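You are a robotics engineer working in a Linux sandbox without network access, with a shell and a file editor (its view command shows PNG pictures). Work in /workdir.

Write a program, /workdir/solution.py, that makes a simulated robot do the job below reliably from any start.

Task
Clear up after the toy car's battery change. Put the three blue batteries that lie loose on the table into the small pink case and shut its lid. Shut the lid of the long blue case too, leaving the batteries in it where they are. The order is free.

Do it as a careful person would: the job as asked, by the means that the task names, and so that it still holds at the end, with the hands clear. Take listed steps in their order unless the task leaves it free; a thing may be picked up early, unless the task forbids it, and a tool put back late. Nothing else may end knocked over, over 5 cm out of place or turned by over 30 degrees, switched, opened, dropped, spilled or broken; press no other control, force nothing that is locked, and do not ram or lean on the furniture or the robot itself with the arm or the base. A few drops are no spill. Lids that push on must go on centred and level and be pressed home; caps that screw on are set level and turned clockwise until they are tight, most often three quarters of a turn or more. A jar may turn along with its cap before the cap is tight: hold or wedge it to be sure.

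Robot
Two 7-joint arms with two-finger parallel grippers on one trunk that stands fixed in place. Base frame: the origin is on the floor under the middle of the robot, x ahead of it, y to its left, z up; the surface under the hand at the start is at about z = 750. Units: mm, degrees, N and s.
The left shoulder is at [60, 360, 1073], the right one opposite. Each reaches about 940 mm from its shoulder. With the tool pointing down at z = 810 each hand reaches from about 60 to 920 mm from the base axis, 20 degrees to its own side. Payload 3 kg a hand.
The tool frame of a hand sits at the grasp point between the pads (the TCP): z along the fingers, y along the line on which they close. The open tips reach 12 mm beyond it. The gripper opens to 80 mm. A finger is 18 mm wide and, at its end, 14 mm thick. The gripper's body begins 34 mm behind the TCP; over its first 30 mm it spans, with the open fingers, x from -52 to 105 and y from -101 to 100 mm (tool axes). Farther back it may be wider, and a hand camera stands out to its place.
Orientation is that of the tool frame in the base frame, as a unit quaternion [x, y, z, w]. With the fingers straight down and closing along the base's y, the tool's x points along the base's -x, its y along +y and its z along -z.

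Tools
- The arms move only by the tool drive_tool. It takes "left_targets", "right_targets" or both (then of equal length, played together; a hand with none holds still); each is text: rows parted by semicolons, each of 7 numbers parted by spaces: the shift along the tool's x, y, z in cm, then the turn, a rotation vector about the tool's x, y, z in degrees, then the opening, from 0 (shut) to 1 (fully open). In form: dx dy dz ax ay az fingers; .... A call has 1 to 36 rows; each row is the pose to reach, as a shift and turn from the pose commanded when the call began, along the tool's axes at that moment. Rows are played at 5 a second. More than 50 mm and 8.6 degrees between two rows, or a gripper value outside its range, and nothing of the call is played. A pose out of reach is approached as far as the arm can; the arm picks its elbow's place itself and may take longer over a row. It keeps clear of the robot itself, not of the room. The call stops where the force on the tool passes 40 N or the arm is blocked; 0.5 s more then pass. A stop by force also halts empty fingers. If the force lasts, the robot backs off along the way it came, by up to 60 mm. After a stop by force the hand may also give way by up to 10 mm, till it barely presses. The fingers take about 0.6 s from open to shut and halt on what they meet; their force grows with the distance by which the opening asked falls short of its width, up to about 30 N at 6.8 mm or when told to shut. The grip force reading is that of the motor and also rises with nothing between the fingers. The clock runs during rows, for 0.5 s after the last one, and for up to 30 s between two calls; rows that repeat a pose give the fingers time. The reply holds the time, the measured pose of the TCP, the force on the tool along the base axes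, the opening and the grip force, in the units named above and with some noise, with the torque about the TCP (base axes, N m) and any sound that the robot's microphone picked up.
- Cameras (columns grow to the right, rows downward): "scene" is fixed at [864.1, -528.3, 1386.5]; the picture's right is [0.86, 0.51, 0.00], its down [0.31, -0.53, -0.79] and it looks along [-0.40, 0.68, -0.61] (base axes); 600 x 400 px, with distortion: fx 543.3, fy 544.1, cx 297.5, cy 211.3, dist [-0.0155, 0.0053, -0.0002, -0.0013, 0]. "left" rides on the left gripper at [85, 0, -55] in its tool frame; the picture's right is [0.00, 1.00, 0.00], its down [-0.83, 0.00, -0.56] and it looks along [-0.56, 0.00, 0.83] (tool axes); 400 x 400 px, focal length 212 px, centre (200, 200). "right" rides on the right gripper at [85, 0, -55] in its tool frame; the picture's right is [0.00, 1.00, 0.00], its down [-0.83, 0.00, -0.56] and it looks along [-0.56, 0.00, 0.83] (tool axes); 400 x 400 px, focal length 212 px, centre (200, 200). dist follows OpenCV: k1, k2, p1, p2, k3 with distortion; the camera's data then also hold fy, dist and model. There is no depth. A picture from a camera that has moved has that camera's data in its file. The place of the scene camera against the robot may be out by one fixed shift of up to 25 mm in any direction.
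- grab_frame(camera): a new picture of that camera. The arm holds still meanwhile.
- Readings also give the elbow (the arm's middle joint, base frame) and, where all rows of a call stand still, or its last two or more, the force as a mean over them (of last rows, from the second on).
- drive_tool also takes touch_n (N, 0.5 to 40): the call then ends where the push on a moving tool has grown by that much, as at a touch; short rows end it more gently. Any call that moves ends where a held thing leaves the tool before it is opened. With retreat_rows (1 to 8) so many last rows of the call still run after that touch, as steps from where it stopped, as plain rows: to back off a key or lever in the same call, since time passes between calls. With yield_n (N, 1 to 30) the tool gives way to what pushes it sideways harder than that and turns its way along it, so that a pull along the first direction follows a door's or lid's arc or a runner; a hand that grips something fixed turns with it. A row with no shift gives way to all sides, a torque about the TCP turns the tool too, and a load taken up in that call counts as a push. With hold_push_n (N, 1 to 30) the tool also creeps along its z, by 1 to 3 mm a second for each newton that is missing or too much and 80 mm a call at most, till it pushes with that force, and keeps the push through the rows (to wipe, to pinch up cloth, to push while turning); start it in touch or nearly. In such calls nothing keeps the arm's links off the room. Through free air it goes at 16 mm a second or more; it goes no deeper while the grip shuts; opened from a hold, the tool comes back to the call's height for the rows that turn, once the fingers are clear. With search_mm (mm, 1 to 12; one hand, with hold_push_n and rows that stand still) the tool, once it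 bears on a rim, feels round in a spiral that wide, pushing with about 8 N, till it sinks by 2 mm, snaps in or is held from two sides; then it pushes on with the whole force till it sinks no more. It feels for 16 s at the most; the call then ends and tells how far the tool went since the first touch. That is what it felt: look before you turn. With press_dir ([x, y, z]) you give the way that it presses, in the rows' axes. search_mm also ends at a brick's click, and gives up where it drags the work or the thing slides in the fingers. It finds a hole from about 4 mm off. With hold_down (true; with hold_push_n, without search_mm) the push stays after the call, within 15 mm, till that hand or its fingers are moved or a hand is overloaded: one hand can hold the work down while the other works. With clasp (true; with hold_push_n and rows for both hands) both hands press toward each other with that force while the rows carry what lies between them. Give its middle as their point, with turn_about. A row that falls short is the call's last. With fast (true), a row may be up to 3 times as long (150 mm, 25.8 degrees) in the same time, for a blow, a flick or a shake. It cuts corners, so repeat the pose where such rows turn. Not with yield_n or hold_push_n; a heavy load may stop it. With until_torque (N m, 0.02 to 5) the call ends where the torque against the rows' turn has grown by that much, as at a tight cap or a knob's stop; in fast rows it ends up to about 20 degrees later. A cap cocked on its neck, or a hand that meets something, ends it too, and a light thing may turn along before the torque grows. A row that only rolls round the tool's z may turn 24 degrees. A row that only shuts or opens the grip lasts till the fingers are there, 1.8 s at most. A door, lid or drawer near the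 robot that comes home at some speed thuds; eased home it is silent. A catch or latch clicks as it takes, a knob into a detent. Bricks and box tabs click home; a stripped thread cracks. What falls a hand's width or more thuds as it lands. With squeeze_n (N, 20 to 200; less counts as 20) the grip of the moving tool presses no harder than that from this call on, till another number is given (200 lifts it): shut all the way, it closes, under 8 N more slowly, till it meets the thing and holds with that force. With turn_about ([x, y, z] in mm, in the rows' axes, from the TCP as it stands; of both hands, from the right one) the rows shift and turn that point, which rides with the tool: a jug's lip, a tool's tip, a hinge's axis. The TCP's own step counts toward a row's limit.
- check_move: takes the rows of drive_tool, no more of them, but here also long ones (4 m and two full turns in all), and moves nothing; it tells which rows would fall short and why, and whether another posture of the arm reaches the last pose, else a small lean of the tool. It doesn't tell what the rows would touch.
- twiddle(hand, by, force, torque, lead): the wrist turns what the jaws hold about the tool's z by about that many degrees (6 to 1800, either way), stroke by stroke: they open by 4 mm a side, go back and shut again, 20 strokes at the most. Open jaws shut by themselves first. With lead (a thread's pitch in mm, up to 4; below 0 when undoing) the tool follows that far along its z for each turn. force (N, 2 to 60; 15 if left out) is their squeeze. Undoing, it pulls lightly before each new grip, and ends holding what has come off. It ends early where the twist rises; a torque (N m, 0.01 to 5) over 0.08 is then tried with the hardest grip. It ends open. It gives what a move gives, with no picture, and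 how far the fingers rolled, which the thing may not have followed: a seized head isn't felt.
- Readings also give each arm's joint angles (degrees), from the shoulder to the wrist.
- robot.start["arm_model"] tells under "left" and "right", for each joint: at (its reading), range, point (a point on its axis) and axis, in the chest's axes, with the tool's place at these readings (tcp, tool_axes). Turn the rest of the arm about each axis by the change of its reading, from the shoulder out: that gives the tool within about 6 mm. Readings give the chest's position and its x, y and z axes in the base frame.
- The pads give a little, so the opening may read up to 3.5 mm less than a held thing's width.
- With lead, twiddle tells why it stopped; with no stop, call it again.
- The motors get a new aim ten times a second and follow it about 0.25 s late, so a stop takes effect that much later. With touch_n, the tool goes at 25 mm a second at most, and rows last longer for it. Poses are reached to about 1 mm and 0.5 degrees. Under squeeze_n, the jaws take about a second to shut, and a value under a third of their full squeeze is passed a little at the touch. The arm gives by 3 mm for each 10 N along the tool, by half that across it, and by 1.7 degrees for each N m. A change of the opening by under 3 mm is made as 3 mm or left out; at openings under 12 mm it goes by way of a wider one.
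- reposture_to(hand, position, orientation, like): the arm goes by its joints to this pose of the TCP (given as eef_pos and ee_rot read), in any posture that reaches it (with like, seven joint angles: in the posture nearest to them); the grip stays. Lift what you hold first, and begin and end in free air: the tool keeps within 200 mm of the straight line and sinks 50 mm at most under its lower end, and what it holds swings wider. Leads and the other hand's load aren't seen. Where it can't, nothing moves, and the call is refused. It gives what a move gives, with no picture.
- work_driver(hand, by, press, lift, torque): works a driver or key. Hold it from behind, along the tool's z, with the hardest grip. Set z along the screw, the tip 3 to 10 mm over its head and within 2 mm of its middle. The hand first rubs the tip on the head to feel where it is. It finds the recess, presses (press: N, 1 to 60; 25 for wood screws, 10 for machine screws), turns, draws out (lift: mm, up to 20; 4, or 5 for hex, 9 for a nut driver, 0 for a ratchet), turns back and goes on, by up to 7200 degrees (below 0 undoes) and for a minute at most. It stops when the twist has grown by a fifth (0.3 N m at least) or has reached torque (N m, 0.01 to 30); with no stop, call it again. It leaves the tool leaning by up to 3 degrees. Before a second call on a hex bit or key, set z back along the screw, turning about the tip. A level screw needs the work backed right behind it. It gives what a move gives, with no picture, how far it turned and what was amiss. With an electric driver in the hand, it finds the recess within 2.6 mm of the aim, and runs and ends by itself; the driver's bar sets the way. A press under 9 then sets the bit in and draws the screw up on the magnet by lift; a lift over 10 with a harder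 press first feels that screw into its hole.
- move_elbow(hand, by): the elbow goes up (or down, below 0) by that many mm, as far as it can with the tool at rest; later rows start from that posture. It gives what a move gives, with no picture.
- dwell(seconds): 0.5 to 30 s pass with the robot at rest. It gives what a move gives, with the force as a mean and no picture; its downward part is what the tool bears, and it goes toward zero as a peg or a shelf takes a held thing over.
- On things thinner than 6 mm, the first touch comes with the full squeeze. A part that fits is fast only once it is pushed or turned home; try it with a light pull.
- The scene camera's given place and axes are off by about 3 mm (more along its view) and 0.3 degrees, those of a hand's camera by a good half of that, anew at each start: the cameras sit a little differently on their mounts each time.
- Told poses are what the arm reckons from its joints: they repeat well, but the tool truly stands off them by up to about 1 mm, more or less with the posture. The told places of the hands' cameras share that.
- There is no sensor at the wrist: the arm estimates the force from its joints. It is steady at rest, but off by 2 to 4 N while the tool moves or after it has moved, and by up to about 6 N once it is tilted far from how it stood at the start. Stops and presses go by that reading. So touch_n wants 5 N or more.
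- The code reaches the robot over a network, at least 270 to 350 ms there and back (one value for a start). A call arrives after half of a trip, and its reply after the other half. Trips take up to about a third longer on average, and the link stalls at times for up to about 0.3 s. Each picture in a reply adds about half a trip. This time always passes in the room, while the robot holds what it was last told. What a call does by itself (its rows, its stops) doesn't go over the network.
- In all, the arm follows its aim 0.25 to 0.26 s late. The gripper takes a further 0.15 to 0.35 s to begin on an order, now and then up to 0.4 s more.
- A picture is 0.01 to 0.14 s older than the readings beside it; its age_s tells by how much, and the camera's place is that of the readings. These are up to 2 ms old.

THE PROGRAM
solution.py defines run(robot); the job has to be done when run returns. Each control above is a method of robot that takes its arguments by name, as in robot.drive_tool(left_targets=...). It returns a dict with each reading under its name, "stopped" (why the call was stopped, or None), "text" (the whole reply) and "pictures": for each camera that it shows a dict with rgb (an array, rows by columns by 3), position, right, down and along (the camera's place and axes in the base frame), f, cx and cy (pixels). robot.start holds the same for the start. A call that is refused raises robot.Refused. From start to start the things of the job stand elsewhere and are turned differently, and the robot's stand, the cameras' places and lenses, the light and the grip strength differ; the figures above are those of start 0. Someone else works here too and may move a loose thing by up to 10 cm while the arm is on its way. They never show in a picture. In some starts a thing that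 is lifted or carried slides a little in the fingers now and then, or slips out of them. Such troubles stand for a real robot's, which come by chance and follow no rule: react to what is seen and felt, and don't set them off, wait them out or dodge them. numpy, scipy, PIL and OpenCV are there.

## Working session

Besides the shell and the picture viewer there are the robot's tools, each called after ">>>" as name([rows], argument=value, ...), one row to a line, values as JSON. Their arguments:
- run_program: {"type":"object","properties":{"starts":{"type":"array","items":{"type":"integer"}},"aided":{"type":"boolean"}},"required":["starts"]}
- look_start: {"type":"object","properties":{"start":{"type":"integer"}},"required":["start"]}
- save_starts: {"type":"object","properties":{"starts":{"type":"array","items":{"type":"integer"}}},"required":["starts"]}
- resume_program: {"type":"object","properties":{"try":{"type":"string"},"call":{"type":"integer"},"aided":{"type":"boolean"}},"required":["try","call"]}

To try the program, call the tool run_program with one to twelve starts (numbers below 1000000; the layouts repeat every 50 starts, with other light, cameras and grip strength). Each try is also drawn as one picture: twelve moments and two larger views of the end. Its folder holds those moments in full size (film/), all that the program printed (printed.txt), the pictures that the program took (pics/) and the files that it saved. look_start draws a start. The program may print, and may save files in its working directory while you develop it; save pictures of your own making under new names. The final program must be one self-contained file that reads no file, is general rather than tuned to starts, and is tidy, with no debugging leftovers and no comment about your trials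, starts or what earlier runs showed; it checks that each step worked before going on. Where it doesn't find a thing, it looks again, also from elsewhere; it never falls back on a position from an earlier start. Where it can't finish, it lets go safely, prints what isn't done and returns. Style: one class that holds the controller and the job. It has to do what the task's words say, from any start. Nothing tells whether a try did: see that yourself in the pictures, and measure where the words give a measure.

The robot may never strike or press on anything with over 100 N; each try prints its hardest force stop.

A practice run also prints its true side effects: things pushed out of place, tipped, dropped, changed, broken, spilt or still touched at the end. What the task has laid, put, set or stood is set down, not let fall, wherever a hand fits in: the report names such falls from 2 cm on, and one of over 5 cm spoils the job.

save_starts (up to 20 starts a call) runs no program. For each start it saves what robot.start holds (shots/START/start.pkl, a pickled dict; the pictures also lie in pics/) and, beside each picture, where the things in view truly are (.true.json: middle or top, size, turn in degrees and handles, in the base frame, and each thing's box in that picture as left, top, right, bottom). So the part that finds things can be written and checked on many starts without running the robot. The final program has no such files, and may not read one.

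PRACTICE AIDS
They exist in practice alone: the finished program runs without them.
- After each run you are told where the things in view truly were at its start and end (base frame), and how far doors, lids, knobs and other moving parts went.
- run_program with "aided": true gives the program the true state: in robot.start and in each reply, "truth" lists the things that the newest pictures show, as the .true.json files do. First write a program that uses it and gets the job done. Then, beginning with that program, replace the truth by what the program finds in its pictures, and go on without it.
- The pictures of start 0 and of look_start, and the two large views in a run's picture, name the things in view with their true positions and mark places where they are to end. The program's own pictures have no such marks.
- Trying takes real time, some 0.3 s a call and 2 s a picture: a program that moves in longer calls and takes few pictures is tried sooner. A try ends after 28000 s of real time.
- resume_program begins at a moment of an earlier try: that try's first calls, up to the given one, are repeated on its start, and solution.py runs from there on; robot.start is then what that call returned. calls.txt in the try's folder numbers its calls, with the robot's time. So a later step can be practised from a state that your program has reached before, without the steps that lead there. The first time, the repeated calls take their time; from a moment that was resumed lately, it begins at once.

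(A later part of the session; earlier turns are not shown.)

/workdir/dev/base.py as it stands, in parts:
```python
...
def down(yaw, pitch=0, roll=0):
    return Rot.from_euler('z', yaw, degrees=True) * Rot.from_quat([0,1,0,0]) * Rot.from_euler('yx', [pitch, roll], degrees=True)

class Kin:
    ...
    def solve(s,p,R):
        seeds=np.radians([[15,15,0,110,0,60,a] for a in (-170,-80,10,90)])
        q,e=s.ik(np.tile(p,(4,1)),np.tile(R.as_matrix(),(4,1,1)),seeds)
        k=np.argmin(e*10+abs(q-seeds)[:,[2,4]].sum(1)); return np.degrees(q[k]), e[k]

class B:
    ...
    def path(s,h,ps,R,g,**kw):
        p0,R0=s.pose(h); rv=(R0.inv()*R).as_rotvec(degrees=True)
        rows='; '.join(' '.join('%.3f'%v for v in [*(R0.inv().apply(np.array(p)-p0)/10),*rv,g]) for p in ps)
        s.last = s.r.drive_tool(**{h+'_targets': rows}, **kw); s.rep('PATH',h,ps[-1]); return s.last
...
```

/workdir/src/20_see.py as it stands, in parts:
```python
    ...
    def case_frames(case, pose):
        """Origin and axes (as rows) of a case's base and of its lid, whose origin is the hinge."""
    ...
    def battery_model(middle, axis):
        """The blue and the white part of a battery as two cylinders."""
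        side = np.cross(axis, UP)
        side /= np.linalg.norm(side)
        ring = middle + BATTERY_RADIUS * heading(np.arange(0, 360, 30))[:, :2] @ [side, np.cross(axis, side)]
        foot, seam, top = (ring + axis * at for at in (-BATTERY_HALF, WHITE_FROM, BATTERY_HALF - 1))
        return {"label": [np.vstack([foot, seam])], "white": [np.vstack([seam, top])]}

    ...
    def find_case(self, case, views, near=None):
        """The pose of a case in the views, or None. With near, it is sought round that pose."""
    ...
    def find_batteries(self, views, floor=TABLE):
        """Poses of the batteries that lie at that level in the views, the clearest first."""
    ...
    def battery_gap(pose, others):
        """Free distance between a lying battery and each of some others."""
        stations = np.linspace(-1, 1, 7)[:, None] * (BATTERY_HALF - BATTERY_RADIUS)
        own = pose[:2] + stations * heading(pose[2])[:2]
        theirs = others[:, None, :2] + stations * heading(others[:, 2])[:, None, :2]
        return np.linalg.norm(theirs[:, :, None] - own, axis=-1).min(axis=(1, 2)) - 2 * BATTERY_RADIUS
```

View /workdir/dev/m1.png

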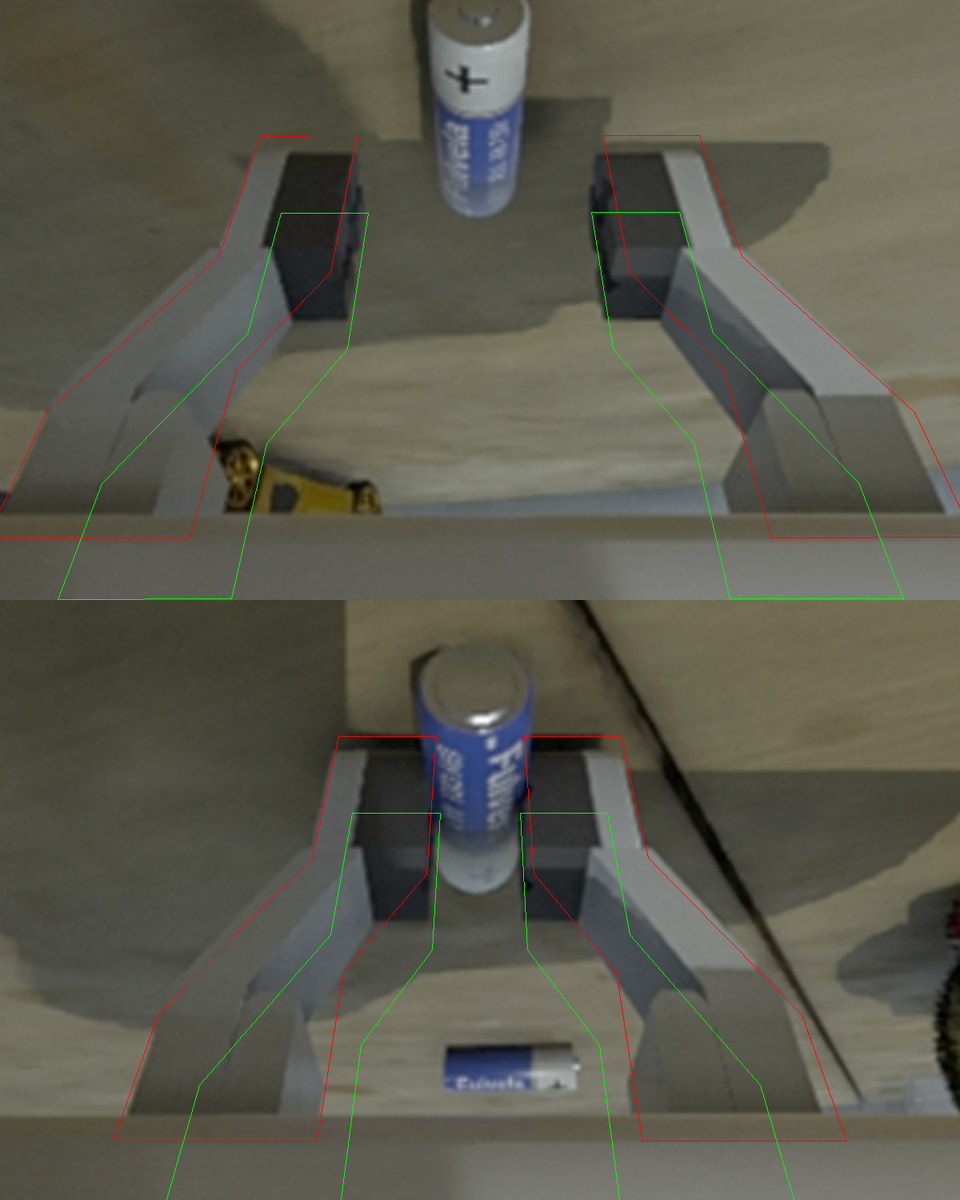

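```bash
cd /workdir/src; cat > 00_head.py <<'EOF'
"""Put the three loose batteries into the pink case and shut the lids of both cases.

Things are found by fitting their outlines to the pictures of the hand cameras. Each tool
pose is the cheapest of many candidates that is in reach and keeps the hand clear.

Lengths are in mm and angles in degrees, in the base frame unless said otherwise.
A battery's pose is (x, y, heading of its white end); a case's pose is
(x, y, heading from its middle to its hinge, angle of its lid).
"""
import itertools
from collections import Counter
from functools import partial
from types import SimpleNamespace

import cv2
import numpy as np
from scipy import ndimage, optimize
from scipy.spatial.transform import Rotation

# The things of the job.
TABLE = 750.0
BATTERY_COUNT = 3
BATTERY_RADIUS, BATTERY_HALF = 7.0, 25.0
WHITE_FROM = 9.0             # where the white end begins, from the battery's middle
CASES = {"pink": SimpleNamespace(length=112.0, width=88.0, height=22.0),
         "blue": SimpleNamespace(length=200.0, width=74.0, height=20.0)}
WALL, CORNER, BEVEL = 4.0, 8.0, 2.0
LID_DEPTH, LID_TAB = 9.0, 6.0
CLUTTER_TOP = TABLE + 65.0   # what else lies on the table is taken to be this high

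# The robot. Boxes are pairs of corners in the tool frame, a finger's from the face of its pad.
HANDS = {"left": 1.0, "right": -1.0}
FINGER_BOXES = np.array([[[-9, 0, -6], [9, 14, 12]], [[-10, 2, -14], [10, 20, -6]],
                         [[-10, 8, -34], [10, 26, -14]]], float)
BODY_BOXES = np.array([[[-24, -102, -56], [24, 102, -34]], [[-28, -102, -78], [28, 102, -56]],
                       [[-32, -102, -112], [32, 102, -78]], [[-52, -16, -80], [-28, 16, -45]],
                       [[78, -14, -82], [107, 14, -49]], [[30, -8, -98], [80, 8, -68]],
                       [[-44, -44, -160], [44, 90, -107]]], float)
TIP = FINGER_BOXES[0, 1]
FULL_OPENING = 80.0
CAMERA_PLACE, CAMERA_AXIS = np.array([85.0, 0.0, -55.0]), np.array([-0.56, 0.0, 0.83])
WRIST_BACK, WRIST_ASIDE, WRIST_RADIUS = 207.0, 88.0, 65.0
EASY_STRETCH, FULL_STRETCH = 660.0, 714.0    # from the shoulder to the wrist
EASY_POSTURE = np.array([0.0, 15.0, 0.0, 110.0, 0.0, 60.0, 0.0])
JOINT_MARGIN = 8.0

# Moving. Poses are (x, y, z, yaw, pitch) of the left hand, mirrored for the right.
PARKED = (380, 450, 1120, 0, 0)
SURVEYS = (((560, 260, 1120, 0, 15), (720, 260, 1100, 0, 25), (500, 40, 1120, 0, 15)),
           ((400, 330, 1060, 0, 30), (620, 380, 1060, 0, 10), (700, 120, 1040, 0, 5), (420, 80, 1060, 0, 30)))
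TRAVEL_FLOOR = TABLE + 172.0  # between places, the whole hand stays above this
EASY_PITCH = -10.0            # leans the hand away from an open lid in front of it
TOUCH = 6.0
MAX_STEPS, MAX_SETBACKS = 40, 5

# Seeing.
MAP_STEP = 2.0
MAP_X, MAP_Y = np.arange(200.0, 1100.0, MAP_STEP), np.arange(-640.0, 640.0, MAP_STEP)
MAP = np.stack(np.meshgrid(MAP_X, MAP_Y, indexing="ij"), axis=-1)
FINE = 2                      # outlines are fitted on pictures enlarged this many times

UP = np.array([0.0, 0.0, 1.0])
norm = partial(np.linalg.norm, axis=-1)


def heading(angle):
    """Level unit vector(s) pointing that many degrees from the base's x."""
    angle = np.radians(angle)
    return np.stack([np.cos(angle), np.sin(angle), np.zeros_like(angle)], axis=-1)


def bearing(vector):
    return np.degrees(np.arctan2(vector[..., 1], vector[..., 0]))


def wrap(angle, period=360.0):
    return (angle + period / 2) % period - period / 2


def ramp(value, low, high):
    """0 up to low, 1 from high on, linear between."""
    return np.clip((value - low) / (high - low), 0.0, 1.0)


def lifted(points, height):
    """The x and y of the points, at that height."""
    return np.concatenate([points[..., :2], np.broadcast_to(height, points.shape[:-1])[..., None]], axis=-1)


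def combinations(*choices):
    """Every combination of the choices, as one array for each of them."""
    return [column.ravel() for column in np.meshgrid(*choices, indexing="ij")]


def tool_turn(yaw, pitch, roll=0.0):
    """Rotation(s) of a tool that points down with its -x towards yaw, then pitches and rolls."""
    angles = np.stack(np.broadcast_arrays(yaw, np.add(roll, 0.0) * -1, np.add(pitch, 180.0)), axis=-1)
    return Rotation.from_euler("ZXY", angles, degrees=True).as_matrix()


def box_points(box, spacing=np.inf):
    """Points on the faces of a box, at most that far apart; by default only its corners."""
    lines = [np.linspace(low, high, 2 + int((high - low) / spacing)) for low, high in box.T]
    points = np.column_stack(combinations(*lines))
    return points[(points[:, None] == box).any(axis=(1, 2))]


EOF
cd ..; python - <<'EOF'
import sys; sys.path.insert(0,'dev')
exec(open('src/00_head.py').read())
from base import down
print(abs(down(30,-12,17).as_matrix()-tool_turn(30,-12,17)).max())
print(tool_turn(np.array([0,30]),np.array([10,20]),0).shape, [len(box_points(b,14)) for b in BODY_BOXES],[len(box_points(b,6.5)) for b in FINGER_BOXES])
EOF
```

```text
3.3306690738754696e-16
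(2, 3, 3) [198, 232, 272, 44, 56, 54, 278] [56, 54, 82]
```

```bash
cd /workdir/src; cat > 10_job.py <<'EOF'
class BatteryTidier:
    """The job and the controller that does it. A step that fails raises RuntimeError."""

    def __init__(self, robot):
        self.robot = robot
        self.readings = robot.start
        self.arms = {hand: self.read_arm(robot.start, hand) for hand in HANDS}
        self.openings = dict.fromkeys(HANDS, FULL_OPENING)
        self.hands_out = set(HANDS)
        self.hand_points = self.sample_hand()
        self.wood = {}                            # the table's colour in each camera
        self.cases = dict.fromkeys(CASES)         # poses; None while unknown
        self.latched = set()
        self.loose, self.packed = [], []          # poses of the batteries
        self.grip = None                          # how a battery sits in a hand
        self.clutter = np.full(MAP.shape[:2], np.inf)
        self.surveys = 0
        self.misses = []                          # plans that did not work out

    # ------------------------------------------------------------------ the job

    def do_job(self):
        setbacks = Counter()
        for _ in range(MAX_STEPS):
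            steps = [step for step in self.open_steps() if setbacks[step[0]] < MAX_SETBACKS]
            if not steps:
                break
            if not self.attempt(*steps[0]):
                setbacks[steps[0][0]] += 1
        if self.grip:
            self.attempt("put the battery back on the table", partial(self.put_down, self.plan_staging))
        for hand in sorted(self.hands_out):
            self.attempt(f"withdraw the {hand} hand", partial(self.park, hand))
        undone = [f"the {name} case is not shut" for name in CASES if name not in self.latched]
        if len(self.packed) < BATTERY_COUNT:
            undone.append(f"only {len(self.packed)} of {BATTERY_COUNT} batteries are in the pink case")
        print("Not done: " + "; ".join(undone) if undone else "Done: batteries packed, both lids shut.")

    def open_steps(self):
        """The steps that are due and possible now, the most urgent first."""
        lacking = len(self.packed) < BATTERY_COUNT
        known = [name for name, pose in self.cases.items() if pose is not None]
        if len(known) < len(CASES) or (lacking and not self.loose and not self.grip):
            yield "find the things", self.survey
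        if self.grip:
            if "pink" in known:
                yield "put the battery down", partial(self.put_down, self.plan_delivery)
            return
        # The blue lid comes first: shut, it is out of the way and guards its batteries.
        if "blue" in known and "blue" not in self.latched:
            yield "shut the blue case", partial(self.shut, "blue")
        if "pink" in known and lacking and self.loose:
            yield f"pick up battery {len(self.packed) + 1}", self.pick_up
        if "pink" in known and not lacking and "pink" not in self.latched:
            yield "shut the pink case", partial(self.shut, "pink")

    def attempt(self, name, step):
        try:
            step()
        except (RuntimeError, self.robot.Refused) as trouble:
            print(f"Could not {name}: {trouble}")
            return False
        return True

    def survey(self):
        """Look over the whole table with both hands, from other places than last time."""
        views = []
        for hand, side in HANDS.items():
            for x, y, z, yaw, pitch in SURVEYS[self.surveys % len(SURVEYS)]:
                self.travel(hand, np.array([x, side * y, z]), tool_turn(side * yaw, pitch))
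                views.append(self.look(hand))
        self.surveys += 1
        self.clutter = self.find_clutter(views)
        for name in CASES:
            self.cases[name] = self.find_case(name, views, 0.0 if name in self.latched else 90.0)
        self.loose = []
        self.note_batteries(views)
        missing = [f"the {name} case" for name, pose in self.cases.items() if pose is None]
        if len(self.packed) < BATTERY_COUNT and not self.loose and not self.grip:
            missing.append("a loose battery")
        if missing:
            raise RuntimeError("no sight of " + " or ".join(missing))

    def pick_up(self):
        plan = self.close_in(self.plan_pick, self.sight_battery)
        hand, battery = plan.hand, plan.anchor
        if self.lower(hand, plan.path[0], plan.turn, step=3.0) > 2.5:
            self.miss(plan, "the fingers met something above the table")
        point, turn = self.pose(hand)
        self.set_fingers(hand, 0.0)
        if abs(self.readings[f"{hand}_grip_width"] - plan.width) > 4.0:
            self.set_fingers(hand, plan.opening)
            self.miss(plan, "the fingers did not close on the battery")
        # The pads centre the battery and turn it square to themselves.
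        free = np.array([0.0, 1.0, 0.0]) if plan.width > BATTERY_HALF else np.array([1.0, 0.0, 1.0])
        axis = heading(battery[2]) @ turn * free
        middle = (lifted(battery, self.floor_at(battery) + BATTERY_RADIUS) - point) @ turn * [1.0, 0.0, 1.0]
        self.grip = SimpleNamespace(hand=hand, width=plan.width, middle=middle, axis=axis / norm(axis), slide=0.0)
        self.loose = [other for other in self.loose if other is not battery]
        self.rise(hand)

    def put_down(self, make_plan):
        plan = self.close_in(make_plan, self.sight_place)
        hand, count = plan.hand, len(self.packed)
        short = self.lower(hand, plan.path[0] - 2 * UP, plan.turn, step=2.5) - 2
        if short > 12.0 or short + plan.drop > 16.0:
            self.miss(plan, "the battery or a finger came to rest too high")
        self.drive(hand, [self.pose(hand)[0] + 1.5 * UP], step=1.5)
        width, self.grip = self.grip.width, None
        self.set_fingers(hand, width + 5.5)
        self.rise(hand)
        if plan.anchor is None:
            self.note_batteries([self.look(hand)], plan.path[0])
            return
        self.sight_case("pink", hand)
        if len(self.packed) <= count:
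            self.sight_case("pink", hand, afresh=True)
        if len(self.packed) <= count:
            raise RuntimeError("it is not to be seen in the case")

    def shut(self, name):
        """Sweep the lid over with shut fingers, then press it straight down till it latches."""
        plan = self.close_in(partial(self.plan_shutting, name), lambda plan: self.sight_case(name, plan.hand))
        if name == "pink" and len(self.packed) < BATTERY_COUNT:
            raise RuntimeError("not all batteries are to be seen in it")
        hand = plan.hand
        if self.lower(hand, plan.path[0], plan.turn) > 3.0:
            self.miss(plan, "the fingers met something behind the lid")
        self.drive(hand, plan.path[1:-1], plan.turn, step=8.0, touch_n=2 * TOUCH)
        clicked = "click" in str(self.readings.get("heard"))
        swept = norm((self.pose(hand)[0] - plan.path[-1])[:2]) < 8.0
        for force in (15.0, 28.0):
            if swept and not clicked:
                self.drive(hand, [plan.path[-1] - UP * force / 2.5], plan.turn, step=2.0, touch_n=force)
                clicked = "click" in str(self.readings.get("heard"))
        self.rise(hand)
        self.cases[name] = np.append(self.cases[name][:3], 0.0 if swept else 60.0)
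        self.sight_case(name, hand, afresh=True)
        if not clicked or self.cases[name][3] > 12.0:
            self.miss(plan, "the lid has not latched")
        self.latched.add(name)

    def close_in(self, make_plan, sight):
        """Bring a hand close above its work, looking twice on the way; returns the plan."""
        for _ in range(5):
            plan = make_plan()
            self.travel(plan.hand, plan.hover, plan.turn, plan.joints)
            if not self.follow(plan, sight):
                continue
            halfway = lifted(plan.path[0], min(plan.path[0][2] + 65.0, plan.hover[2]))
            self.openings[plan.hand] = 0.0 if self.grip else plan.opening
            if self.lower(plan.hand, halfway, plan.turn) > 3.0:
                self.miss(plan, "the hand met something on its way down")
            if self.follow(plan, sight):
                return plan
        raise RuntimeError("things are not where they were last seen")

    def follow(self, plan, sight):
        """Look at the work and shift the plan with it; False if it needs planning anew."""
        pose = sight(plan)
        if pose is None or plan.anchor is None:
            return plan.anchor is None and self.grip.slide == plan.slide
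        twist = wrap(pose[2] - plan.anchor[2])
        if norm(pose[:2] - plan.anchor[:2]) > 7.0 or abs(twist) > 7.0:
            return False
        turn = Rotation.from_euler("z", twist, degrees=True).as_matrix()
        plan.path = lifted(pose, 0.0) + (plan.path - lifted(plan.anchor, 0.0)) @ turn.T
        plan.turn, plan.anchor = turn @ plan.turn, pose
        return True

    def miss(self, plan, reason):
        """Back away from a plan that failed and keep later plans from repeating it."""
        self.misses.append(plan)
        self.rise(plan.hand)
        raise RuntimeError(reason)

EOF
```

```text
(no output)
```

```bash
cd /workdir/src; python - <<'EOF'
s=open('10_job.py').read()
a=s.index('    def survey(self):')
s=s[:a]+'''    def survey(self):
        """Look over the whole table with both hands, from other places than last time."""
        views = []
        for hand, side in HANDS.items():
            for x, y, z, yaw, pitch in SURVEYS[self.surveys % len(SURVEYS)]:
                self.travel(hand, np.array([x, side * y, z], float), tool_turn(side * yaw, pitch))
                views.append(self.look(hand))
        self.surveys += 1
        self.clutter = self.find_clutter(views)
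        for name in CASES:
            self.cases[name] = self.find_case(name, views, 0.0 if name in self.latched else 90.0)
        self.loose = []
        self.note_batteries(views)
        missing = [f"the {name} case" for name, pose in self.cases.items() if pose is None]
        if not missing and len(self.loose) + bool(self.grip) + len(self.packed) != BATTERY_COUNT:
            self.seek_case("pink")
        if len(self.packed) < BATTERY_COUNT and not self.loose and not self.grip:
            missing.append("a loose battery")
        if missing:
            raise RuntimeError("no sight of " + " or ".join(missing))

    def pick_up(self):
        plan = self.close_in(self.plan_pick, self.sight_battery)
        hand, battery = plan.hand, plan.anchor
        if self.lower(hand, plan.path[0], plan.turn) > 2.5:
            self.miss(plan, "the fingers met something above the table")
        point, turn = self.pose(hand)
        self.set_fingers(hand, 0.0)
        if abs(self.width(hand) - plan.width) > 4.0:
            self.set_fingers(hand, plan.opening)
            self.miss(plan, "the fingers did not close on the battery")
        # The pads centre the battery and turn it square to themselves.
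        axis = heading(battery[2]) @ turn * ([0, 1, 0] if plan.width > BATTERY_HALF else [1, 0, 1])
        middle = (lifted(battery, self.floor_at(battery) + BATTERY_RADIUS) - point) @ turn * [1, 0, 1]
        self.grip = SimpleNamespace(hand=hand, width=plan.width, middle=middle, axis=axis / norm(axis))
        self.loose = [other for other in self.loose if other is not battery]
        self.rise(hand)

    def put_down(self, make_plan):
        plan = self.close_in(make_plan, self.sight_place)
        hand, count = plan.hand, len(self.packed)
        short = self.lower(hand, plan.path[0] - 2 * UP, plan.turn) - 2
        if short > 12.0 or short + plan.drop > 15.0:
            self.miss(plan, "the battery or a finger came to rest too high")
        self.drive(hand, [self.pose(hand)[0] + 2.5 * UP])
        self.grip = None
        self.set_fingers(hand, self.width(hand) + 6.0)
        self.rise(hand)
        view = self.look(hand)
        if not plan.case:
            self.note_batteries([view], plan.anchor)
            return
        self.packed = []
        if self.sight_case("pink", view) is not None:
            self.note_batteries([view], plan.anchor)
        if len(self.packed) != count + 1:
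            self.seek_case("pink")
        if len(self.packed) <= count:
            raise RuntimeError("it is not to be seen in the case")

    def shut(self, name):
        """Sweep the lid over with shut fingers, then press it straight down till it latches."""
        plan = self.close_in(partial(self.plan_shutting, name),
                             lambda plan: self.sight_case(name, self.look(plan.hand)))
        if name == "pink" and len(self.packed) < BATTERY_COUNT:
            raise RuntimeError("not all batteries are to be seen in it")
        hand, home = plan.hand, plan.path[-1]
        if self.lower(hand, plan.path[0], plan.turn) > 3.0:
            self.miss(plan, "the fingers met something behind the lid")
        self.drive(hand, plan.path[1:-1], touch_n=2 * TOUCH)
        swept, clicked = norm(self.pose(hand)[0] - plan.path[-2]) < 5.0, False
        for force in (15.0, 28.0):
            if swept and not clicked:
                self.drive(hand, [home - UP * force / 2.5], step=2.0, touch_n=force)
                clicked = "click" in str(self.readings.get("heard"))
                self.drive(hand, [plan.path[-2]])
        self.rise(hand)
        self.cases[name] = np.append(self.cases[name][:3], 0.0 if swept else 60.0)
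        self.seek_case(name)
        if not clicked or self.cases[name][3] > 12.0:
            self.miss(plan, "the lid has not latched")
        self.latched.add(name)

    def close_in(self, make_plan, sight):
        """Bring a hand close above its work, looking twice on the way; returns the plan."""
        for _ in range(5):
            plan = make_plan()
            self.travel(plan.hand, plan.hover, plan.turn, plan.joints)
            if not self.follow(plan, sight(plan)):
                continue
            halfway = lifted(plan.path[0], min(plan.path[0][2] + 65.0, plan.hover[2]))
            self.openings[plan.hand] = 0.0 if self.grip else plan.opening
            if self.lower(plan.hand, halfway, plan.turn) > 3.0:
                self.miss(plan, "the hand met something on its way down")
            if self.follow(plan, sight(plan)):
                return plan
        raise RuntimeError("things are not where they were last seen")

    @staticmethod
    def follow(plan, pose):
        """Shift a plan to where its thing is now seen; False if it has to be made anew."""
        if pose is None:
            return False
        twist = wrap(pose[2] - plan.anchor[2])
        if norm(pose[:2] - plan.anchor[:2]) > 7.0 or abs(twist) > 7.0:
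            return False
        turn = Rotation.from_euler("z", twist, degrees=True).as_matrix()
        plan.path = lifted(pose, 0.0) + (plan.path - lifted(plan.anchor, 0.0)) @ turn.T
        plan.turn, plan.anchor = turn @ plan.turn, pose
        return True

    def miss(self, plan, reason):
        """Back away from a plan that failed and keep later plans from repeating it."""
        self.misses.append(plan)
        self.rise(plan.hand)
        raise RuntimeError(reason)

    # ------------------------------------------------------------------ keeping track of things

    def sight_battery(self, plan):
        """The pose of the battery that the hand is after; None if it or a case has moved."""
        view = self.look(plan.hand)
        self.note_batteries([view], plan.anchor)
        battery = min(self.loose, key=lambda pose: norm(pose[:2] - plan.anchor[:2]), default=None)
        if battery is None or norm(battery[:2] - plan.anchor[:2]) > BATTERY_HALF:
            self.note_batteries([self.look_at(plan.anchor, TABLE + 260)], plan.anchor)
            return None
        for name, pose in self.cases.items():
            if norm(pose[:2] - battery[:2]) < 300 and self.case_is_gone(name, view):
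                self.seek_case(name)
                return None
        return battery

    def sight_place(self, plan):
        """The pose of the place for the held battery; None if things have changed since the plan."""
        view = self.look(plan.hand)
        count = len(self.loose) + len(self.packed)
        pose = self.sight_case(plan.case, view) if plan.case else plan.anchor
        if pose is None:
            return None
        self.note_batteries([view], plan.path[0], radius=70.0)
        slid = norm(self.grip.middle - plan.middle) > 3.0
        return None if slid or len(self.loose) + len(self.packed) > count else pose

    def sight_case(self, name, view):
        """The pose of a case in the view; None if it took a look from elsewhere to find it."""
        pose = self.refit_case(name, [view], self.cases[name])
        if pose is None:
            self.seek_case(name)
        else:
            self.cases[name] = pose
        return pose

    def seek_case(self, name):
        """Look at a case from above, following it if it has moved, and count what is packed."""
        pose, height = self.cases[name], TABLE + 200
        for _ in range(4):
            views = [self.look_at(pose, height, facing=pose[2])]
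            found = self.refit_case(name, views, pose)
            if found is not None:
                self.cases[name] = found
                if name == "pink" and found[3] > 60:
                    self.packed = []
                    self.note_batteries(views, found)
                return
            found = self.find_case(name, views, pose[3], near=pose)
            pose, height = (pose, height + 60) if found is None else (found, TABLE + 200)
        self.cases[name] = None
        raise RuntimeError(f"the {name} case is lost from sight")

    def note_batteries(self, views, near=None, radius=160.0):
        """Bring the lists of batteries up to date; one that was loose at near must show again."""
        if near is not None:
            self.loose = [pose for pose in self.loose if norm(pose[:2] - near[:2]) > 10]
        found = self.find_batteries(views, near, radius)

        def others(poses):
            return [pose for pose in poses if not found or self.battery_gap(pose, np.array(found)).min() > -4]

        self.loose = others(self.loose) + [pose for pose in found if not self.within("pink", pose)]
        self.packed = others(self.packed) + [pose for pose in found if self.within("pink", pose)]

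    def within(self, name, points):
        """Whether points lie over the base of a case."""
        pose, case = self.cases[name], CASES[name]
        if pose is None:
            return np.zeros(points.shape[:-1], bool)
        (foot, axes), _ = self.case_frames(name, pose)
        return (abs((lifted(points, TABLE) - foot) @ axes[:2].T) < [case.length / 2, case.width / 2]).all(axis=-1)

    def floor_at(self, pose):
        return TABLE + WALL * self.within("pink", pose)

'''
open('10_job.py','w').write(s)
EOF
cat > 12_plan.py <<'EOF'
    # ------------------------------------------------------------------ planning

    def plan_pick(self):
        """The best grasp on any loose battery, if possible one that can go straight to the case."""
        turn = tool_turn(0.0, EASY_PITCH)
        onward = {}
        for hand in HANDS:
            usual = SimpleNamespace(hand=hand, width=2 * BATTERY_RADIUS, middle=np.array([0.0, 0.0, 8.0]), axis=turn[0])
            packing = self.plan_packing(usual)
            onward[hand] = packing.cost if packing else np.inf
        least = min(*onward.values(), MAX_COST)
        plans = [self.plan_grasp(battery, {hand: onward[hand] - least for hand in HANDS}) for battery in self.loose]
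        return self.cheapest(plans, "no loose battery can be reached")

    def plan_grasp(self, battery, onward):
        """Grasps across the battery, also askew, or by its ends; onward is each hand's cost of packing."""
        flip, skew, pitch, roll, shift, room = combinations(
            (0, 180), (0, 12, -12, 25, -25, 38, -38, 90), np.arange(-30, 51, 10), (0, 5, -5), (0, 8, -8), (9, 5))
        by_ends = skew == 90
        cos, sin, _ = heading(np.where(by_ends, 0, skew)).T
        width = 2 * np.where(by_ends, BATTERY_HALF, BATTERY_RADIUS)
        opening = (width + 2 * TIP[0] * abs(sin)) / cos + 2 * room
        turn = tool_turn(battery[2] + flip + skew, pitch, roll)
        grasp = lifted(battery, 0.0) + np.outer(shift, heading(battery[2])) - turn[:, :, 2] * (TIP[2] - 5)
        point = lifted(grasp, self.floor_at(battery) + 1.8 + self.tip_reach(turn, opening, -UP))
        cost = (np.where(by_ends, 1.5 + abs(shift) * MAX_COST, (skew / 25) ** 2) + abs(roll) / 8
                + abs(shift) / 12 + (9 - room) / 6 + abs(pitch - EASY_PITCH) / 40)
        direct = np.where(by_ends | (pitch > 10), np.inf, abs(pitch - EASY_PITCH) / 40)
        hands = {hand: np.minimum(direct + onward[hand], RELAY_COST) for hand in HANDS}
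        return self.choose(hands, [self.obstacles(without=battery)], dict(anchor=battery),
                           path=point[:, None], turn=turn, opening=opening, cost=cost, width=width)

    def plan_delivery(self):
        return self.plan_packing(self.grip) or self.plan_staging()

    def plan_packing(self, grip):
        """Lay the battery square to the hinge, the first ones at the ends; None if this grip cannot."""
        if grip.width > BATTERY_HALF:
            return None
        pose = self.cases["pink"]
        (foot, axes), _ = self.case_frames("pink", pose)
        along, back = combinations(np.arange(-25.0, 26.0, 2.5), (-9.0, -5.0, 0.0))
        spots = foot + np.column_stack([along, back]) @ axes[:2] + WALL * UP
        more_to_come = len(self.packed) < BATTERY_COUNT - 1
        return self.plan_laying(grip, spots, more_to_come * (25 - abs(along)) / 8, pose[2], (0, 8, -8, 16, -16),
                                self.obstacles(hollow="pink"), dict(anchor=pose, case="pink"))

    def plan_staging(self):
        """Lay the battery on a free patch of the table where either hand can take it well."""
        spots = lifted(np.column_stack(combinations(np.arange(420.0, 700.0, 40), np.arange(-160.0, 241.0, 40))), TABLE)
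        obstacles = self.obstacles()
        room = np.min([self.gap(spots, box) for box in obstacles] + [self.clutter_gap(spots)], axis=0)
        cost = norm(spots - [520, 0, TABLE]) / 200 + 4 * (1 - ramp(room, 40, 130))
        best = np.argsort(cost)[:10]
        plan = self.plan_laying(self.grip, spots[best], cost[best], 0.0, np.arange(-180, 180, 30),
                                obstacles, dict(case=None), skew_cost=0.0)
        plan = self.cheapest([plan], "there is no free place for the battery")
        plan.anchor = np.append(spots[best][plan.spot, :2], 0.0)
        return plan

    def plan_laying(self, grip, spots, spot_costs, yaw, skews, obstacles, facts, skew_cost=0.04):
        """Lower a held battery over one of the spots till it, or else a finger, meets the floor."""
        spot, skew, pitch, roll = combinations(
            np.arange(len(spots)), skews, np.arange(-30, 51, 5), np.arange(-24, 25, 6))
        turn = tool_turn(yaw + skew, pitch, roll)
        middle, axis = turn @ grip.middle, turn @ grip.axis
        hang = BATTERY_RADIUS * norm(axis[:, :2]) + BATTERY_HALF * abs(axis[:, 2]) - middle[:, 2]
        depth = np.maximum(hang, self.tip_reach(turn, grip.width, -UP))
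        drop = depth + middle[:, 2] - BATTERY_RADIUS
        point = spots[spot] - lifted(middle, -depth)
        cost = spot_costs[spot] + drop / 6 + abs(roll) / 20 + abs(skew) * skew_cost
        cost[drop > 12.0] = np.inf
        laid = np.column_stack([spots[spot, :2], bearing(axis)])
        for other in self.packed:
            cost[self.battery_gap(other, laid) < 3.0] = np.inf
        return self.choose({grip.hand: 0.0}, [obstacles], dict(facts, middle=grip.middle), grip, path=point[:, None],
                           turn=turn, opening=np.full(len(turn), grip.width), cost=cost, drop=drop, spot=spot)

    def plan_shutting(self, name):
        """A path of the fingertips from behind the lid, round the hinge, and down onto its front."""
        pose, case = self.cases[name], CASES[name]
        skew, pitch, along = combinations(np.arange(-180, 180, 30), (0, -10, -20, 10, 20, 30), (0, 0.15, -0.15, 0.3, -0.3))
        turn = tool_turn(pose[2] + skew, pitch)
        angles = np.append(np.linspace(max(pose[3], 12.0), 12.0, 8), 0.0)
        path, scenes = [], []
        for angle in angles:
            _, (hinge, axes) = self.case_frames(name, [*pose[:3], angle])
            standoff = LID_DEPTH + self.tip_reach(turn, 0.0, -axes[2])
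            place = np.column_stack([along * case.length, np.full(len(turn), case.width * 0.77), standoff])
            middle_of_tip = turn[:, :, 2] * TIP[2]
            if not path:
                path.append(hinge + (place + [0, 0, 18]) @ axes)
                scenes.append(self.obstacles())
            path.append(hinge + place @ axes)
            scenes.append(self.obstacles(pushed=(name, angle)))
        path[-2] = lifted(path[-1], path[-2][:, 2])
        cost = abs(pitch) / 25 + abs(along) * 4 + abs(wrap(skew, 180)) / 120
        plan = self.choose(dict.fromkeys(HANDS, 0.0), scenes, dict(anchor=pose), path=np.stack(path, axis=1),
                           turn=turn, opening=np.zeros(len(turn)), cost=cost)
        return self.cheapest([plan], "its lid cannot be reached")

    def plan_look(self, target, height, facing=None):
        """A tool pose at that height whose camera is aimed at a place on the table."""
        yaw, pitch = combinations(np.arange(-180, 180, 20), (-10, 5, 20, 34))
        turn = tool_turn(yaw + (facing or 0.0), pitch)
        camera, sight = turn @ CAMERA_PLACE, turn @ CAMERA_AXIS
        reach = (TABLE - height - camera[:, 2]) / sight[:, 2]
        point = lifted(target, TABLE) - sight * reach[:, None] - camera
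        cost = abs(pitch - 20) / 20 + (abs(yaw) / 60 if facing is not None else 0.0)
        plan = self.choose(dict.fromkeys(HANDS, 0.0), [[]], {}, path=point[:, None], turn=turn,
                           opening=np.zeros(len(turn)), cost=cost)
        return self.cheapest([plan], "the place is too far to look at")

    @staticmethod
    def cheapest(plans, complaint):
        plans = [plan for plan in plans if plan]
        if not plans:
            raise RuntimeError(complaint)
        return min(plans, key=lambda plan: plan.cost)

    def choose(self, hands, scenes, facts, grip=None, **options):
        """The cheapest option that a hand can reach and that is clear, as a plan; or None.

        Each option has a path of the TCP, a turn, an opening and a cost; hands maps the hands
        to their extra costs, and scenes lists the obstacles for each point of the path.
        """
        path, turn = options["path"], options["turn"]
        repeat = sum(2 * np.exp(-(norm(path[:, 0] - miss.path[0]) / 8) ** 2 - (norm(norm(turn - miss.turn)) / 0.4) ** 2)
                     for miss in self.misses)
        best, limit = None, MAX_COST
        for hand, extra in hands.items():
            wrist = self.wrist_places(hand, path, turn)
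            stretch = norm(wrist - self.arms[hand].points[0]).max(axis=1)
            costs = (options["cost"] + extra + repeat + 0.4 * (hand not in self.hands_out)
                     + np.where(stretch > FULL_STRETCH, np.inf, 3 * ramp(stretch, EASY_STRETCH, FULL_STRETCH) ** 2))
            for batch in np.array_split(np.argsort(costs), 1 + path[..., 0].size // 150):
                batch = batch[costs[batch] < limit]
                if not len(batch):
                    break
                points = self.tool_points(options["opening"][batch], grip) @ turn[batch].transpose(0, 2, 1)
                hover = lifted(path[batch, 0], np.maximum(path[batch, 0, 2], TRAVEL_FLOOR - points[..., 2].min(axis=1)))
                costs[batch] += np.max([self.crowding(points + path[batch, k, None], wrist[batch, k], scene)
                                        for k, scene in enumerate(scenes)], axis=0)
                batch, hover = batch[costs[batch] < limit], hover[costs[batch] < limit]
                if not len(batch):
                    continue
                joints, awkward = self.postures(hand, [hover, path[batch, 0], path[batch, -1]], turn[batch])
                costs[batch] += awkward
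                k = costs[batch].argmin()
                if costs[batch[k]] < limit:
                    best = SimpleNamespace(hand=hand, hover=hover[k], joints=joints[k], **facts,
                                           **{key: values[batch[k]] for key, values in options.items()})
                    best.cost = limit = costs[batch[k]]
        return best

    # ------------------------------------------------------------------ clearance

    @staticmethod
    def sample_hand():
        """Points on the shut hand, and for each the finger that it is on: +1, -1 or 0 for none."""
        def shell(boxes, spacing):
            points = np.vstack([box_points(box, spacing) for box in boxes])
            return points[~((points[:, None] > boxes[:, 0] - [0, 0, 1]) & (points[:, None] < boxes[:, 1])).all(-1).any(-1)]

        finger, body = shell(FINGER_BOXES, 6.5), shell(BODY_BOXES, 17.0)
        return (np.vstack([finger, finger * [1, -1, 1], body]),
                np.repeat([1.0, -1.0, 0.0], [len(finger), len(finger), len(body)]))

    def tool_points(self, openings, grip=None):
        """For each opening the points of the hand in the tool frame, then those of what it holds."""
        points, finger = self.hand_points
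        points = points + np.multiply.outer(np.outer(openings / 2, finger), [0.0, 1.0, 0.0])
        if grip is None:
            return points
        load = np.vstack(sum(self.battery_model(grip.middle, grip.axis).values(), []))
        return np.concatenate([points, np.tile(load, (len(points), 1, 1))], axis=1)

    @staticmethod
    def tip_reach(turn, opening, direction):
        """How far the fingertips stand out beyond the TCP in a direction."""
        x, y, z = (direction @ turn).T
        return TIP[0] * abs(x) + (TIP[1] + opening / 2) * abs(y) + TIP[2] * z

    def obstacles(self, without=None, hollow=None, pushed=(None, None)):
        """Boxes round the cases, their lids and the batteries.

        The hollow case is four walls; pushed is a case and the angle of its lid, which fingers
        may touch. A box's touch is the cost of fingers on it, None if they must keep off.
        """
        def box(origin, axes, low, high, touch=None):
            return SimpleNamespace(middle=origin + np.add(low, high) / 2 @ axes, axes=axes,
                                   half=np.subtract(high, low) / 2, touch=touch)

        boxes = []
        for name, pose in self.cases.items():
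            if pose is None:
                continue
            case, moving = CASES[name], name == pushed[0]
            base, lid = self.case_frames(name, [*pose[:3], pushed[1]] if moving else pose)
            x, y, z = case.length / 2, case.width / 2, case.height
            boxes.append(box(*lid, [-x, 0, 0], [x, case.width + LID_TAB, LID_DEPTH], 0.0 if moving else None))
            if name == hollow:
                boxes += [box(*base, [-x, at, -z], [x, at + WALL, z]) for at in (-y, y - WALL)]
                boxes += [box(*base, [at, -y, -z], [at + WALL, y, z]) for at in (-x, x - WALL)]
            else:
                boxes.append(box(*base, [-x, -y, -z], [x, y, z]))
        half = np.array([BATTERY_HALF, BATTERY_RADIUS, BATTERY_RADIUS])
        for poses, touch in ((self.loose, None), (self.packed if hollow else [], 1.0)):
            boxes += [box(lifted(pose, self.floor_at(pose) + BATTERY_RADIUS),
                          np.array([heading(pose[2]), heading(pose[2] + 90), UP]), -half, half, touch)
                      for pose in poses if pose is not without]
        return boxes

    @staticmethod
    def gap(points, box):
        """Distance of points from a box, negative inside it."""
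        beyond = abs((points - box.middle) @ box.axes.T) - box.half
        return norm(np.maximum(beyond, 0.0)) + np.minimum(beyond.max(axis=-1), 0.0)

    def clutter_gap(self, points):
        cells = np.clip((points[..., :2] - MAP[0, 0]) // MAP_STEP, 0, np.array(MAP.shape[:2]) - 1).astype(int)
        return np.maximum(self.clutter[cells[..., 0], cells[..., 1]], points[..., 2] - CLUTTER_TOP)

    def crowding(self, points, wrists, obstacles):
        """Cost of each posed hand for being near to things, infinite where it would hit one."""
        finger = np.flatnonzero(self.hand_points[1])
        body = np.append(np.flatnonzero(self.hand_points[1] == 0), -1)
        points = np.concatenate([points, wrists[:, None]], axis=1)
        padding = np.zeros(points.shape[1])
        padding[body], padding[-1] = 3.0, WRIST_RADIUS
        cost = 3 * ramp(-(self.clutter_gap(points) - padding).min(axis=1), -10.0, 30.0)
        gaps = [(points[:, body, 2] - padding[body]).min(axis=1) - TABLE]
        for box in obstacles:
            if self.gap(points[:, 0], box).min() > 350:
                continue
            gap = self.gap(points, box) - padding
            if box.touch is not None:
                cost += box.touch * ramp(-gap[:, finger].min(axis=1), -3.0, 7.0)
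                gap[:, finger] = np.inf
            gaps.append(gap.min(axis=1))
        return cost + np.where(np.min(gaps, axis=0) < 1.0, np.inf, 2.5 * np.exp(-np.abs(gaps) / 4).sum(axis=0))

EOF
cat > 14_move.py <<'EOF'
    # ------------------------------------------------------------------ kinematics

    @staticmethod
    def read_arm(start, hand):
        """An arm's joint axes, limits and tool pose at the start, in the base frame."""
        model = {key: np.array(value, float) for key, value in start["arm_model"][hand].items()}
        chest, axes = np.array(start["chest position"]), np.array(start["chest axes"])
        return SimpleNamespace(
            at=model["at"], low=model["range"][:, 0] + JOINT_MARGIN, high=model["range"][:, 1] - JOINT_MARGIN,
            points=chest + model["point"] @ axes, axes=model["axis"] @ axes / norm(model["axis"])[:, None],
            tcp=chest + model["tcp"] @ axes, turn=Rotation.from_matrix((model["tool_axes"] @ axes).T).as_matrix())

    def wrist_places(self, hand, path, turn):
        """Where the wrist is along each path, if it is swung towards the shoulder."""
        axis = turn[:, None, :, 2]
        on_axis = path - WRIST_BACK * axis
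        aside = self.arms[hand].points[0] - on_axis
        aside -= axis * (aside * axis).sum(axis=-1, keepdims=True)
        return on_axis + WRIST_ASIDE * aside / norm(aside)[..., None]

    @staticmethod
    def forward(arm, joints):
        """TCP, tool turn and Jacobian (per radian, lengths in units of 300 mm) for rows of joints."""
        turn, shift = np.tile(np.eye(3), (len(joints), 1, 1)), np.zeros((len(joints), 3))
        points, axes = [], []
        for point, axis, change in zip(arm.points, arm.axes, (joints - arm.at).T):
            points.append(turn @ point + shift)
            axes.append(turn @ axis)
            turn = turn @ Rotation.from_rotvec(np.outer(change, axis), degrees=True).as_matrix()
            shift = points[-1] - turn @ point
        tcp = turn @ arm.tcp + shift
        jacobian = np.concatenate([np.cross(axes, tcp - np.array(points)) / 300, axes], axis=-1)
        return tcp, turn @ arm.turn, jacobian.transpose(1, 2, 0)

    def postures(self, hand, stations, turn):
        """Joints at the first station, and the cost of reaching all in order: infinite if impossible."""
        arm = self.arms[hand]
        joints = np.tile(EASY_POSTURE, (len(turn), 1))
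        joints[:, 0] = bearing(stations[0] - arm.points[0]) * np.sign(arm.axes[0, 2])
        rest = self.forward(arm, joints)[1].transpose(0, 2, 1) @ turn
        twist = np.degrees(np.arctan2(rest[:, 1, 0] - rest[:, 0, 1], rest[:, 0, 0] + rest[:, 1, 1]))
        middle = (arm.low[6] + arm.high[6]) / 2
        joints[:, 6] = middle + wrap(twist * np.sign(arm.axes[6] @ arm.turn[:, 2]) - middle)
        solved, costs = [], []
        for points in stations:
            for _ in range(40):
                joints = np.clip(joints, arm.low, arm.high)
                tcp, now, jacobian = self.forward(arm, joints)
                error = np.hstack([(points - tcp) / 300, Rotation.from_matrix(turn @ now.transpose(0, 2, 1)).as_rotvec()])
                if norm(error).max() < 1e-3:
                    break
                across = jacobian.transpose(0, 2, 1)
                step = (across @ np.linalg.solve(jacobian @ across + 1e-3 * np.eye(6), error[..., None]))[..., 0]
                joints = joints + np.degrees(step / np.maximum(1.0, abs(step).max(axis=1, keepdims=True) / 0.3))
            room = np.minimum(joints - arm.low, arm.high - joints).min(axis=1)
            solved.append(joints)
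            costs.append(np.where(norm(error) > 3e-3, np.inf, 1 - ramp(room, 0, 15) + abs(joints[:, [2, 4]]).sum(axis=1) / 150))
        return solved[0], np.max(costs, axis=0)

    # ------------------------------------------------------------------ moving

    def pose(self, hand):
        return np.array(self.readings[f"{hand}_eef_pos"]), Rotation.from_quat(self.readings[f"{hand}_ee_rot"]).as_matrix()

    def width(self, hand):
        return self.readings[f"{hand}_grip_width"]

    def take_reply(self, reply):
        self.readings = reply
        if self.grip and self.width(self.grip.hand) < BATTERY_RADIUS:
            self.grip, self.loose = None, []
            raise RuntimeError("the battery slipped out of the fingers")

    def drive(self, hand, points, turn=None, step=30.0, **options):
        """Move the TCP straight from point to point, taking on the turn on the way to the first."""
        start, axes = self.pose(hand)
        twist = np.zeros(3) if turn is None else Rotation.from_matrix(axes.T @ turn).as_rotvec(degrees=True)
        rows, last = [], np.zeros(6)
        for point in points:
            goal = np.concatenate([(point - start) @ axes / 10, twist])
            count = 1 + int(max(norm((goal - last)[:3]) * 10 / step, norm((goal - last)[3:]) / 6.0))
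            rows += list(np.linspace(last, goal, count + 1)[1:])
            last = goal
        fingers = self.openings[hand] / FULL_OPENING
        text = "; ".join(" ".join(f"{value:.3f}" for value in (*row, fingers)) for row in rows)
        self.take_reply(self.robot.drive_tool(**{f"{hand}_targets": text}, **options))

    def set_fingers(self, hand, opening):
        self.openings[hand] = min(opening, FULL_OPENING)
        self.drive(hand, [self.pose(hand)[0]] * 2)

    def lower(self, hand, point, turn):
        """Come down on a point, slowly at the end, until a touch; returns the distance left."""
        height = 0.7 * max(self.pose(hand)[0][2] - point[2], 0.0)
        levels = [height, *np.linspace(min(height, 17.5), 0.0, 8)]
        self.drive(hand, [point + UP * level for level in levels], turn, step=12.0, touch_n=TOUCH)
        return norm(self.pose(hand)[0] - point)

    def rise(self, hand):
        """Lift the hand straight up to where it can travel."""
        point, turn = self.pose(hand)
        grip = self.grip if self.grip and self.grip.hand == hand else None
        lack = TRAVEL_FLOOR - point[2] - (self.tool_points(np.array([self.width(hand)]), grip)[0] @ turn[2]).min()
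        if lack > 8.0:
            self.drive(hand, [point + UP * min(level, lack) for level in (5.0, 15.0, 30.0, lack)], step=20.0)

    def travel(self, hand, point, turn, joints=None):
        """Bring a hand to a pose high over the table, with the other one out of the way."""
        for other in self.hands_out - {hand}:
            self.park(other)
        self.hands_out.add(hand)
        self.swing(hand, point, turn, joints)

    def park(self, hand):
        x, y, z, yaw, pitch = PARKED
        self.swing(hand, np.array([x, HANDS[hand] * y, z], float), tool_turn(HANDS[hand] * yaw, pitch))
        self.hands_out.discard(hand)

    def swing(self, hand, point, turn, joints=None):
        self.rise(hand)
        if joints is None:
            joints = self.postures(hand, [point[None]], turn[None])[0][0]
        self.take_reply(self.robot.reposture_to(
            hand=hand, position=point.tolist(), orientation=Rotation.from_matrix(turn).as_quat().tolist(),
            like=joints.tolist()))
        if norm(self.pose(hand)[0] - point) > 10.0:
            raise RuntimeError(f"the {hand} hand did not get to its place")

EOF
python - <<'EOF'
s=open('12_plan.py').read()
s=s.replace('''            middle_of_tip = turn[:, :, 2] * TIP[2]
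''','')
s=s.replace('''place = np.column_stack([along * case.length, np.full(len(turn), case.width * 0.77), standoff])''','''radius = 0.77 * case.width - TIP[2] * turn[:, :, 2] @ axes[1]
            place = np.column_stack([along * case.length, radius, standoff])''')
open('12_plan.py','w').write(s)
s=open('00_head.py').read()
s=s.replace("MAX_STEPS, MAX_SETBACKS = 40, 5\n","MAX_STEPS, MAX_SETBACKS = 40, 5\nRELAY_COST, MAX_COST = 3.0, 20.0  # of a way by the table to a better grip; of any plan\n")
open('00_head.py','w').write(s)
EOF
```

```text
(no output)
```

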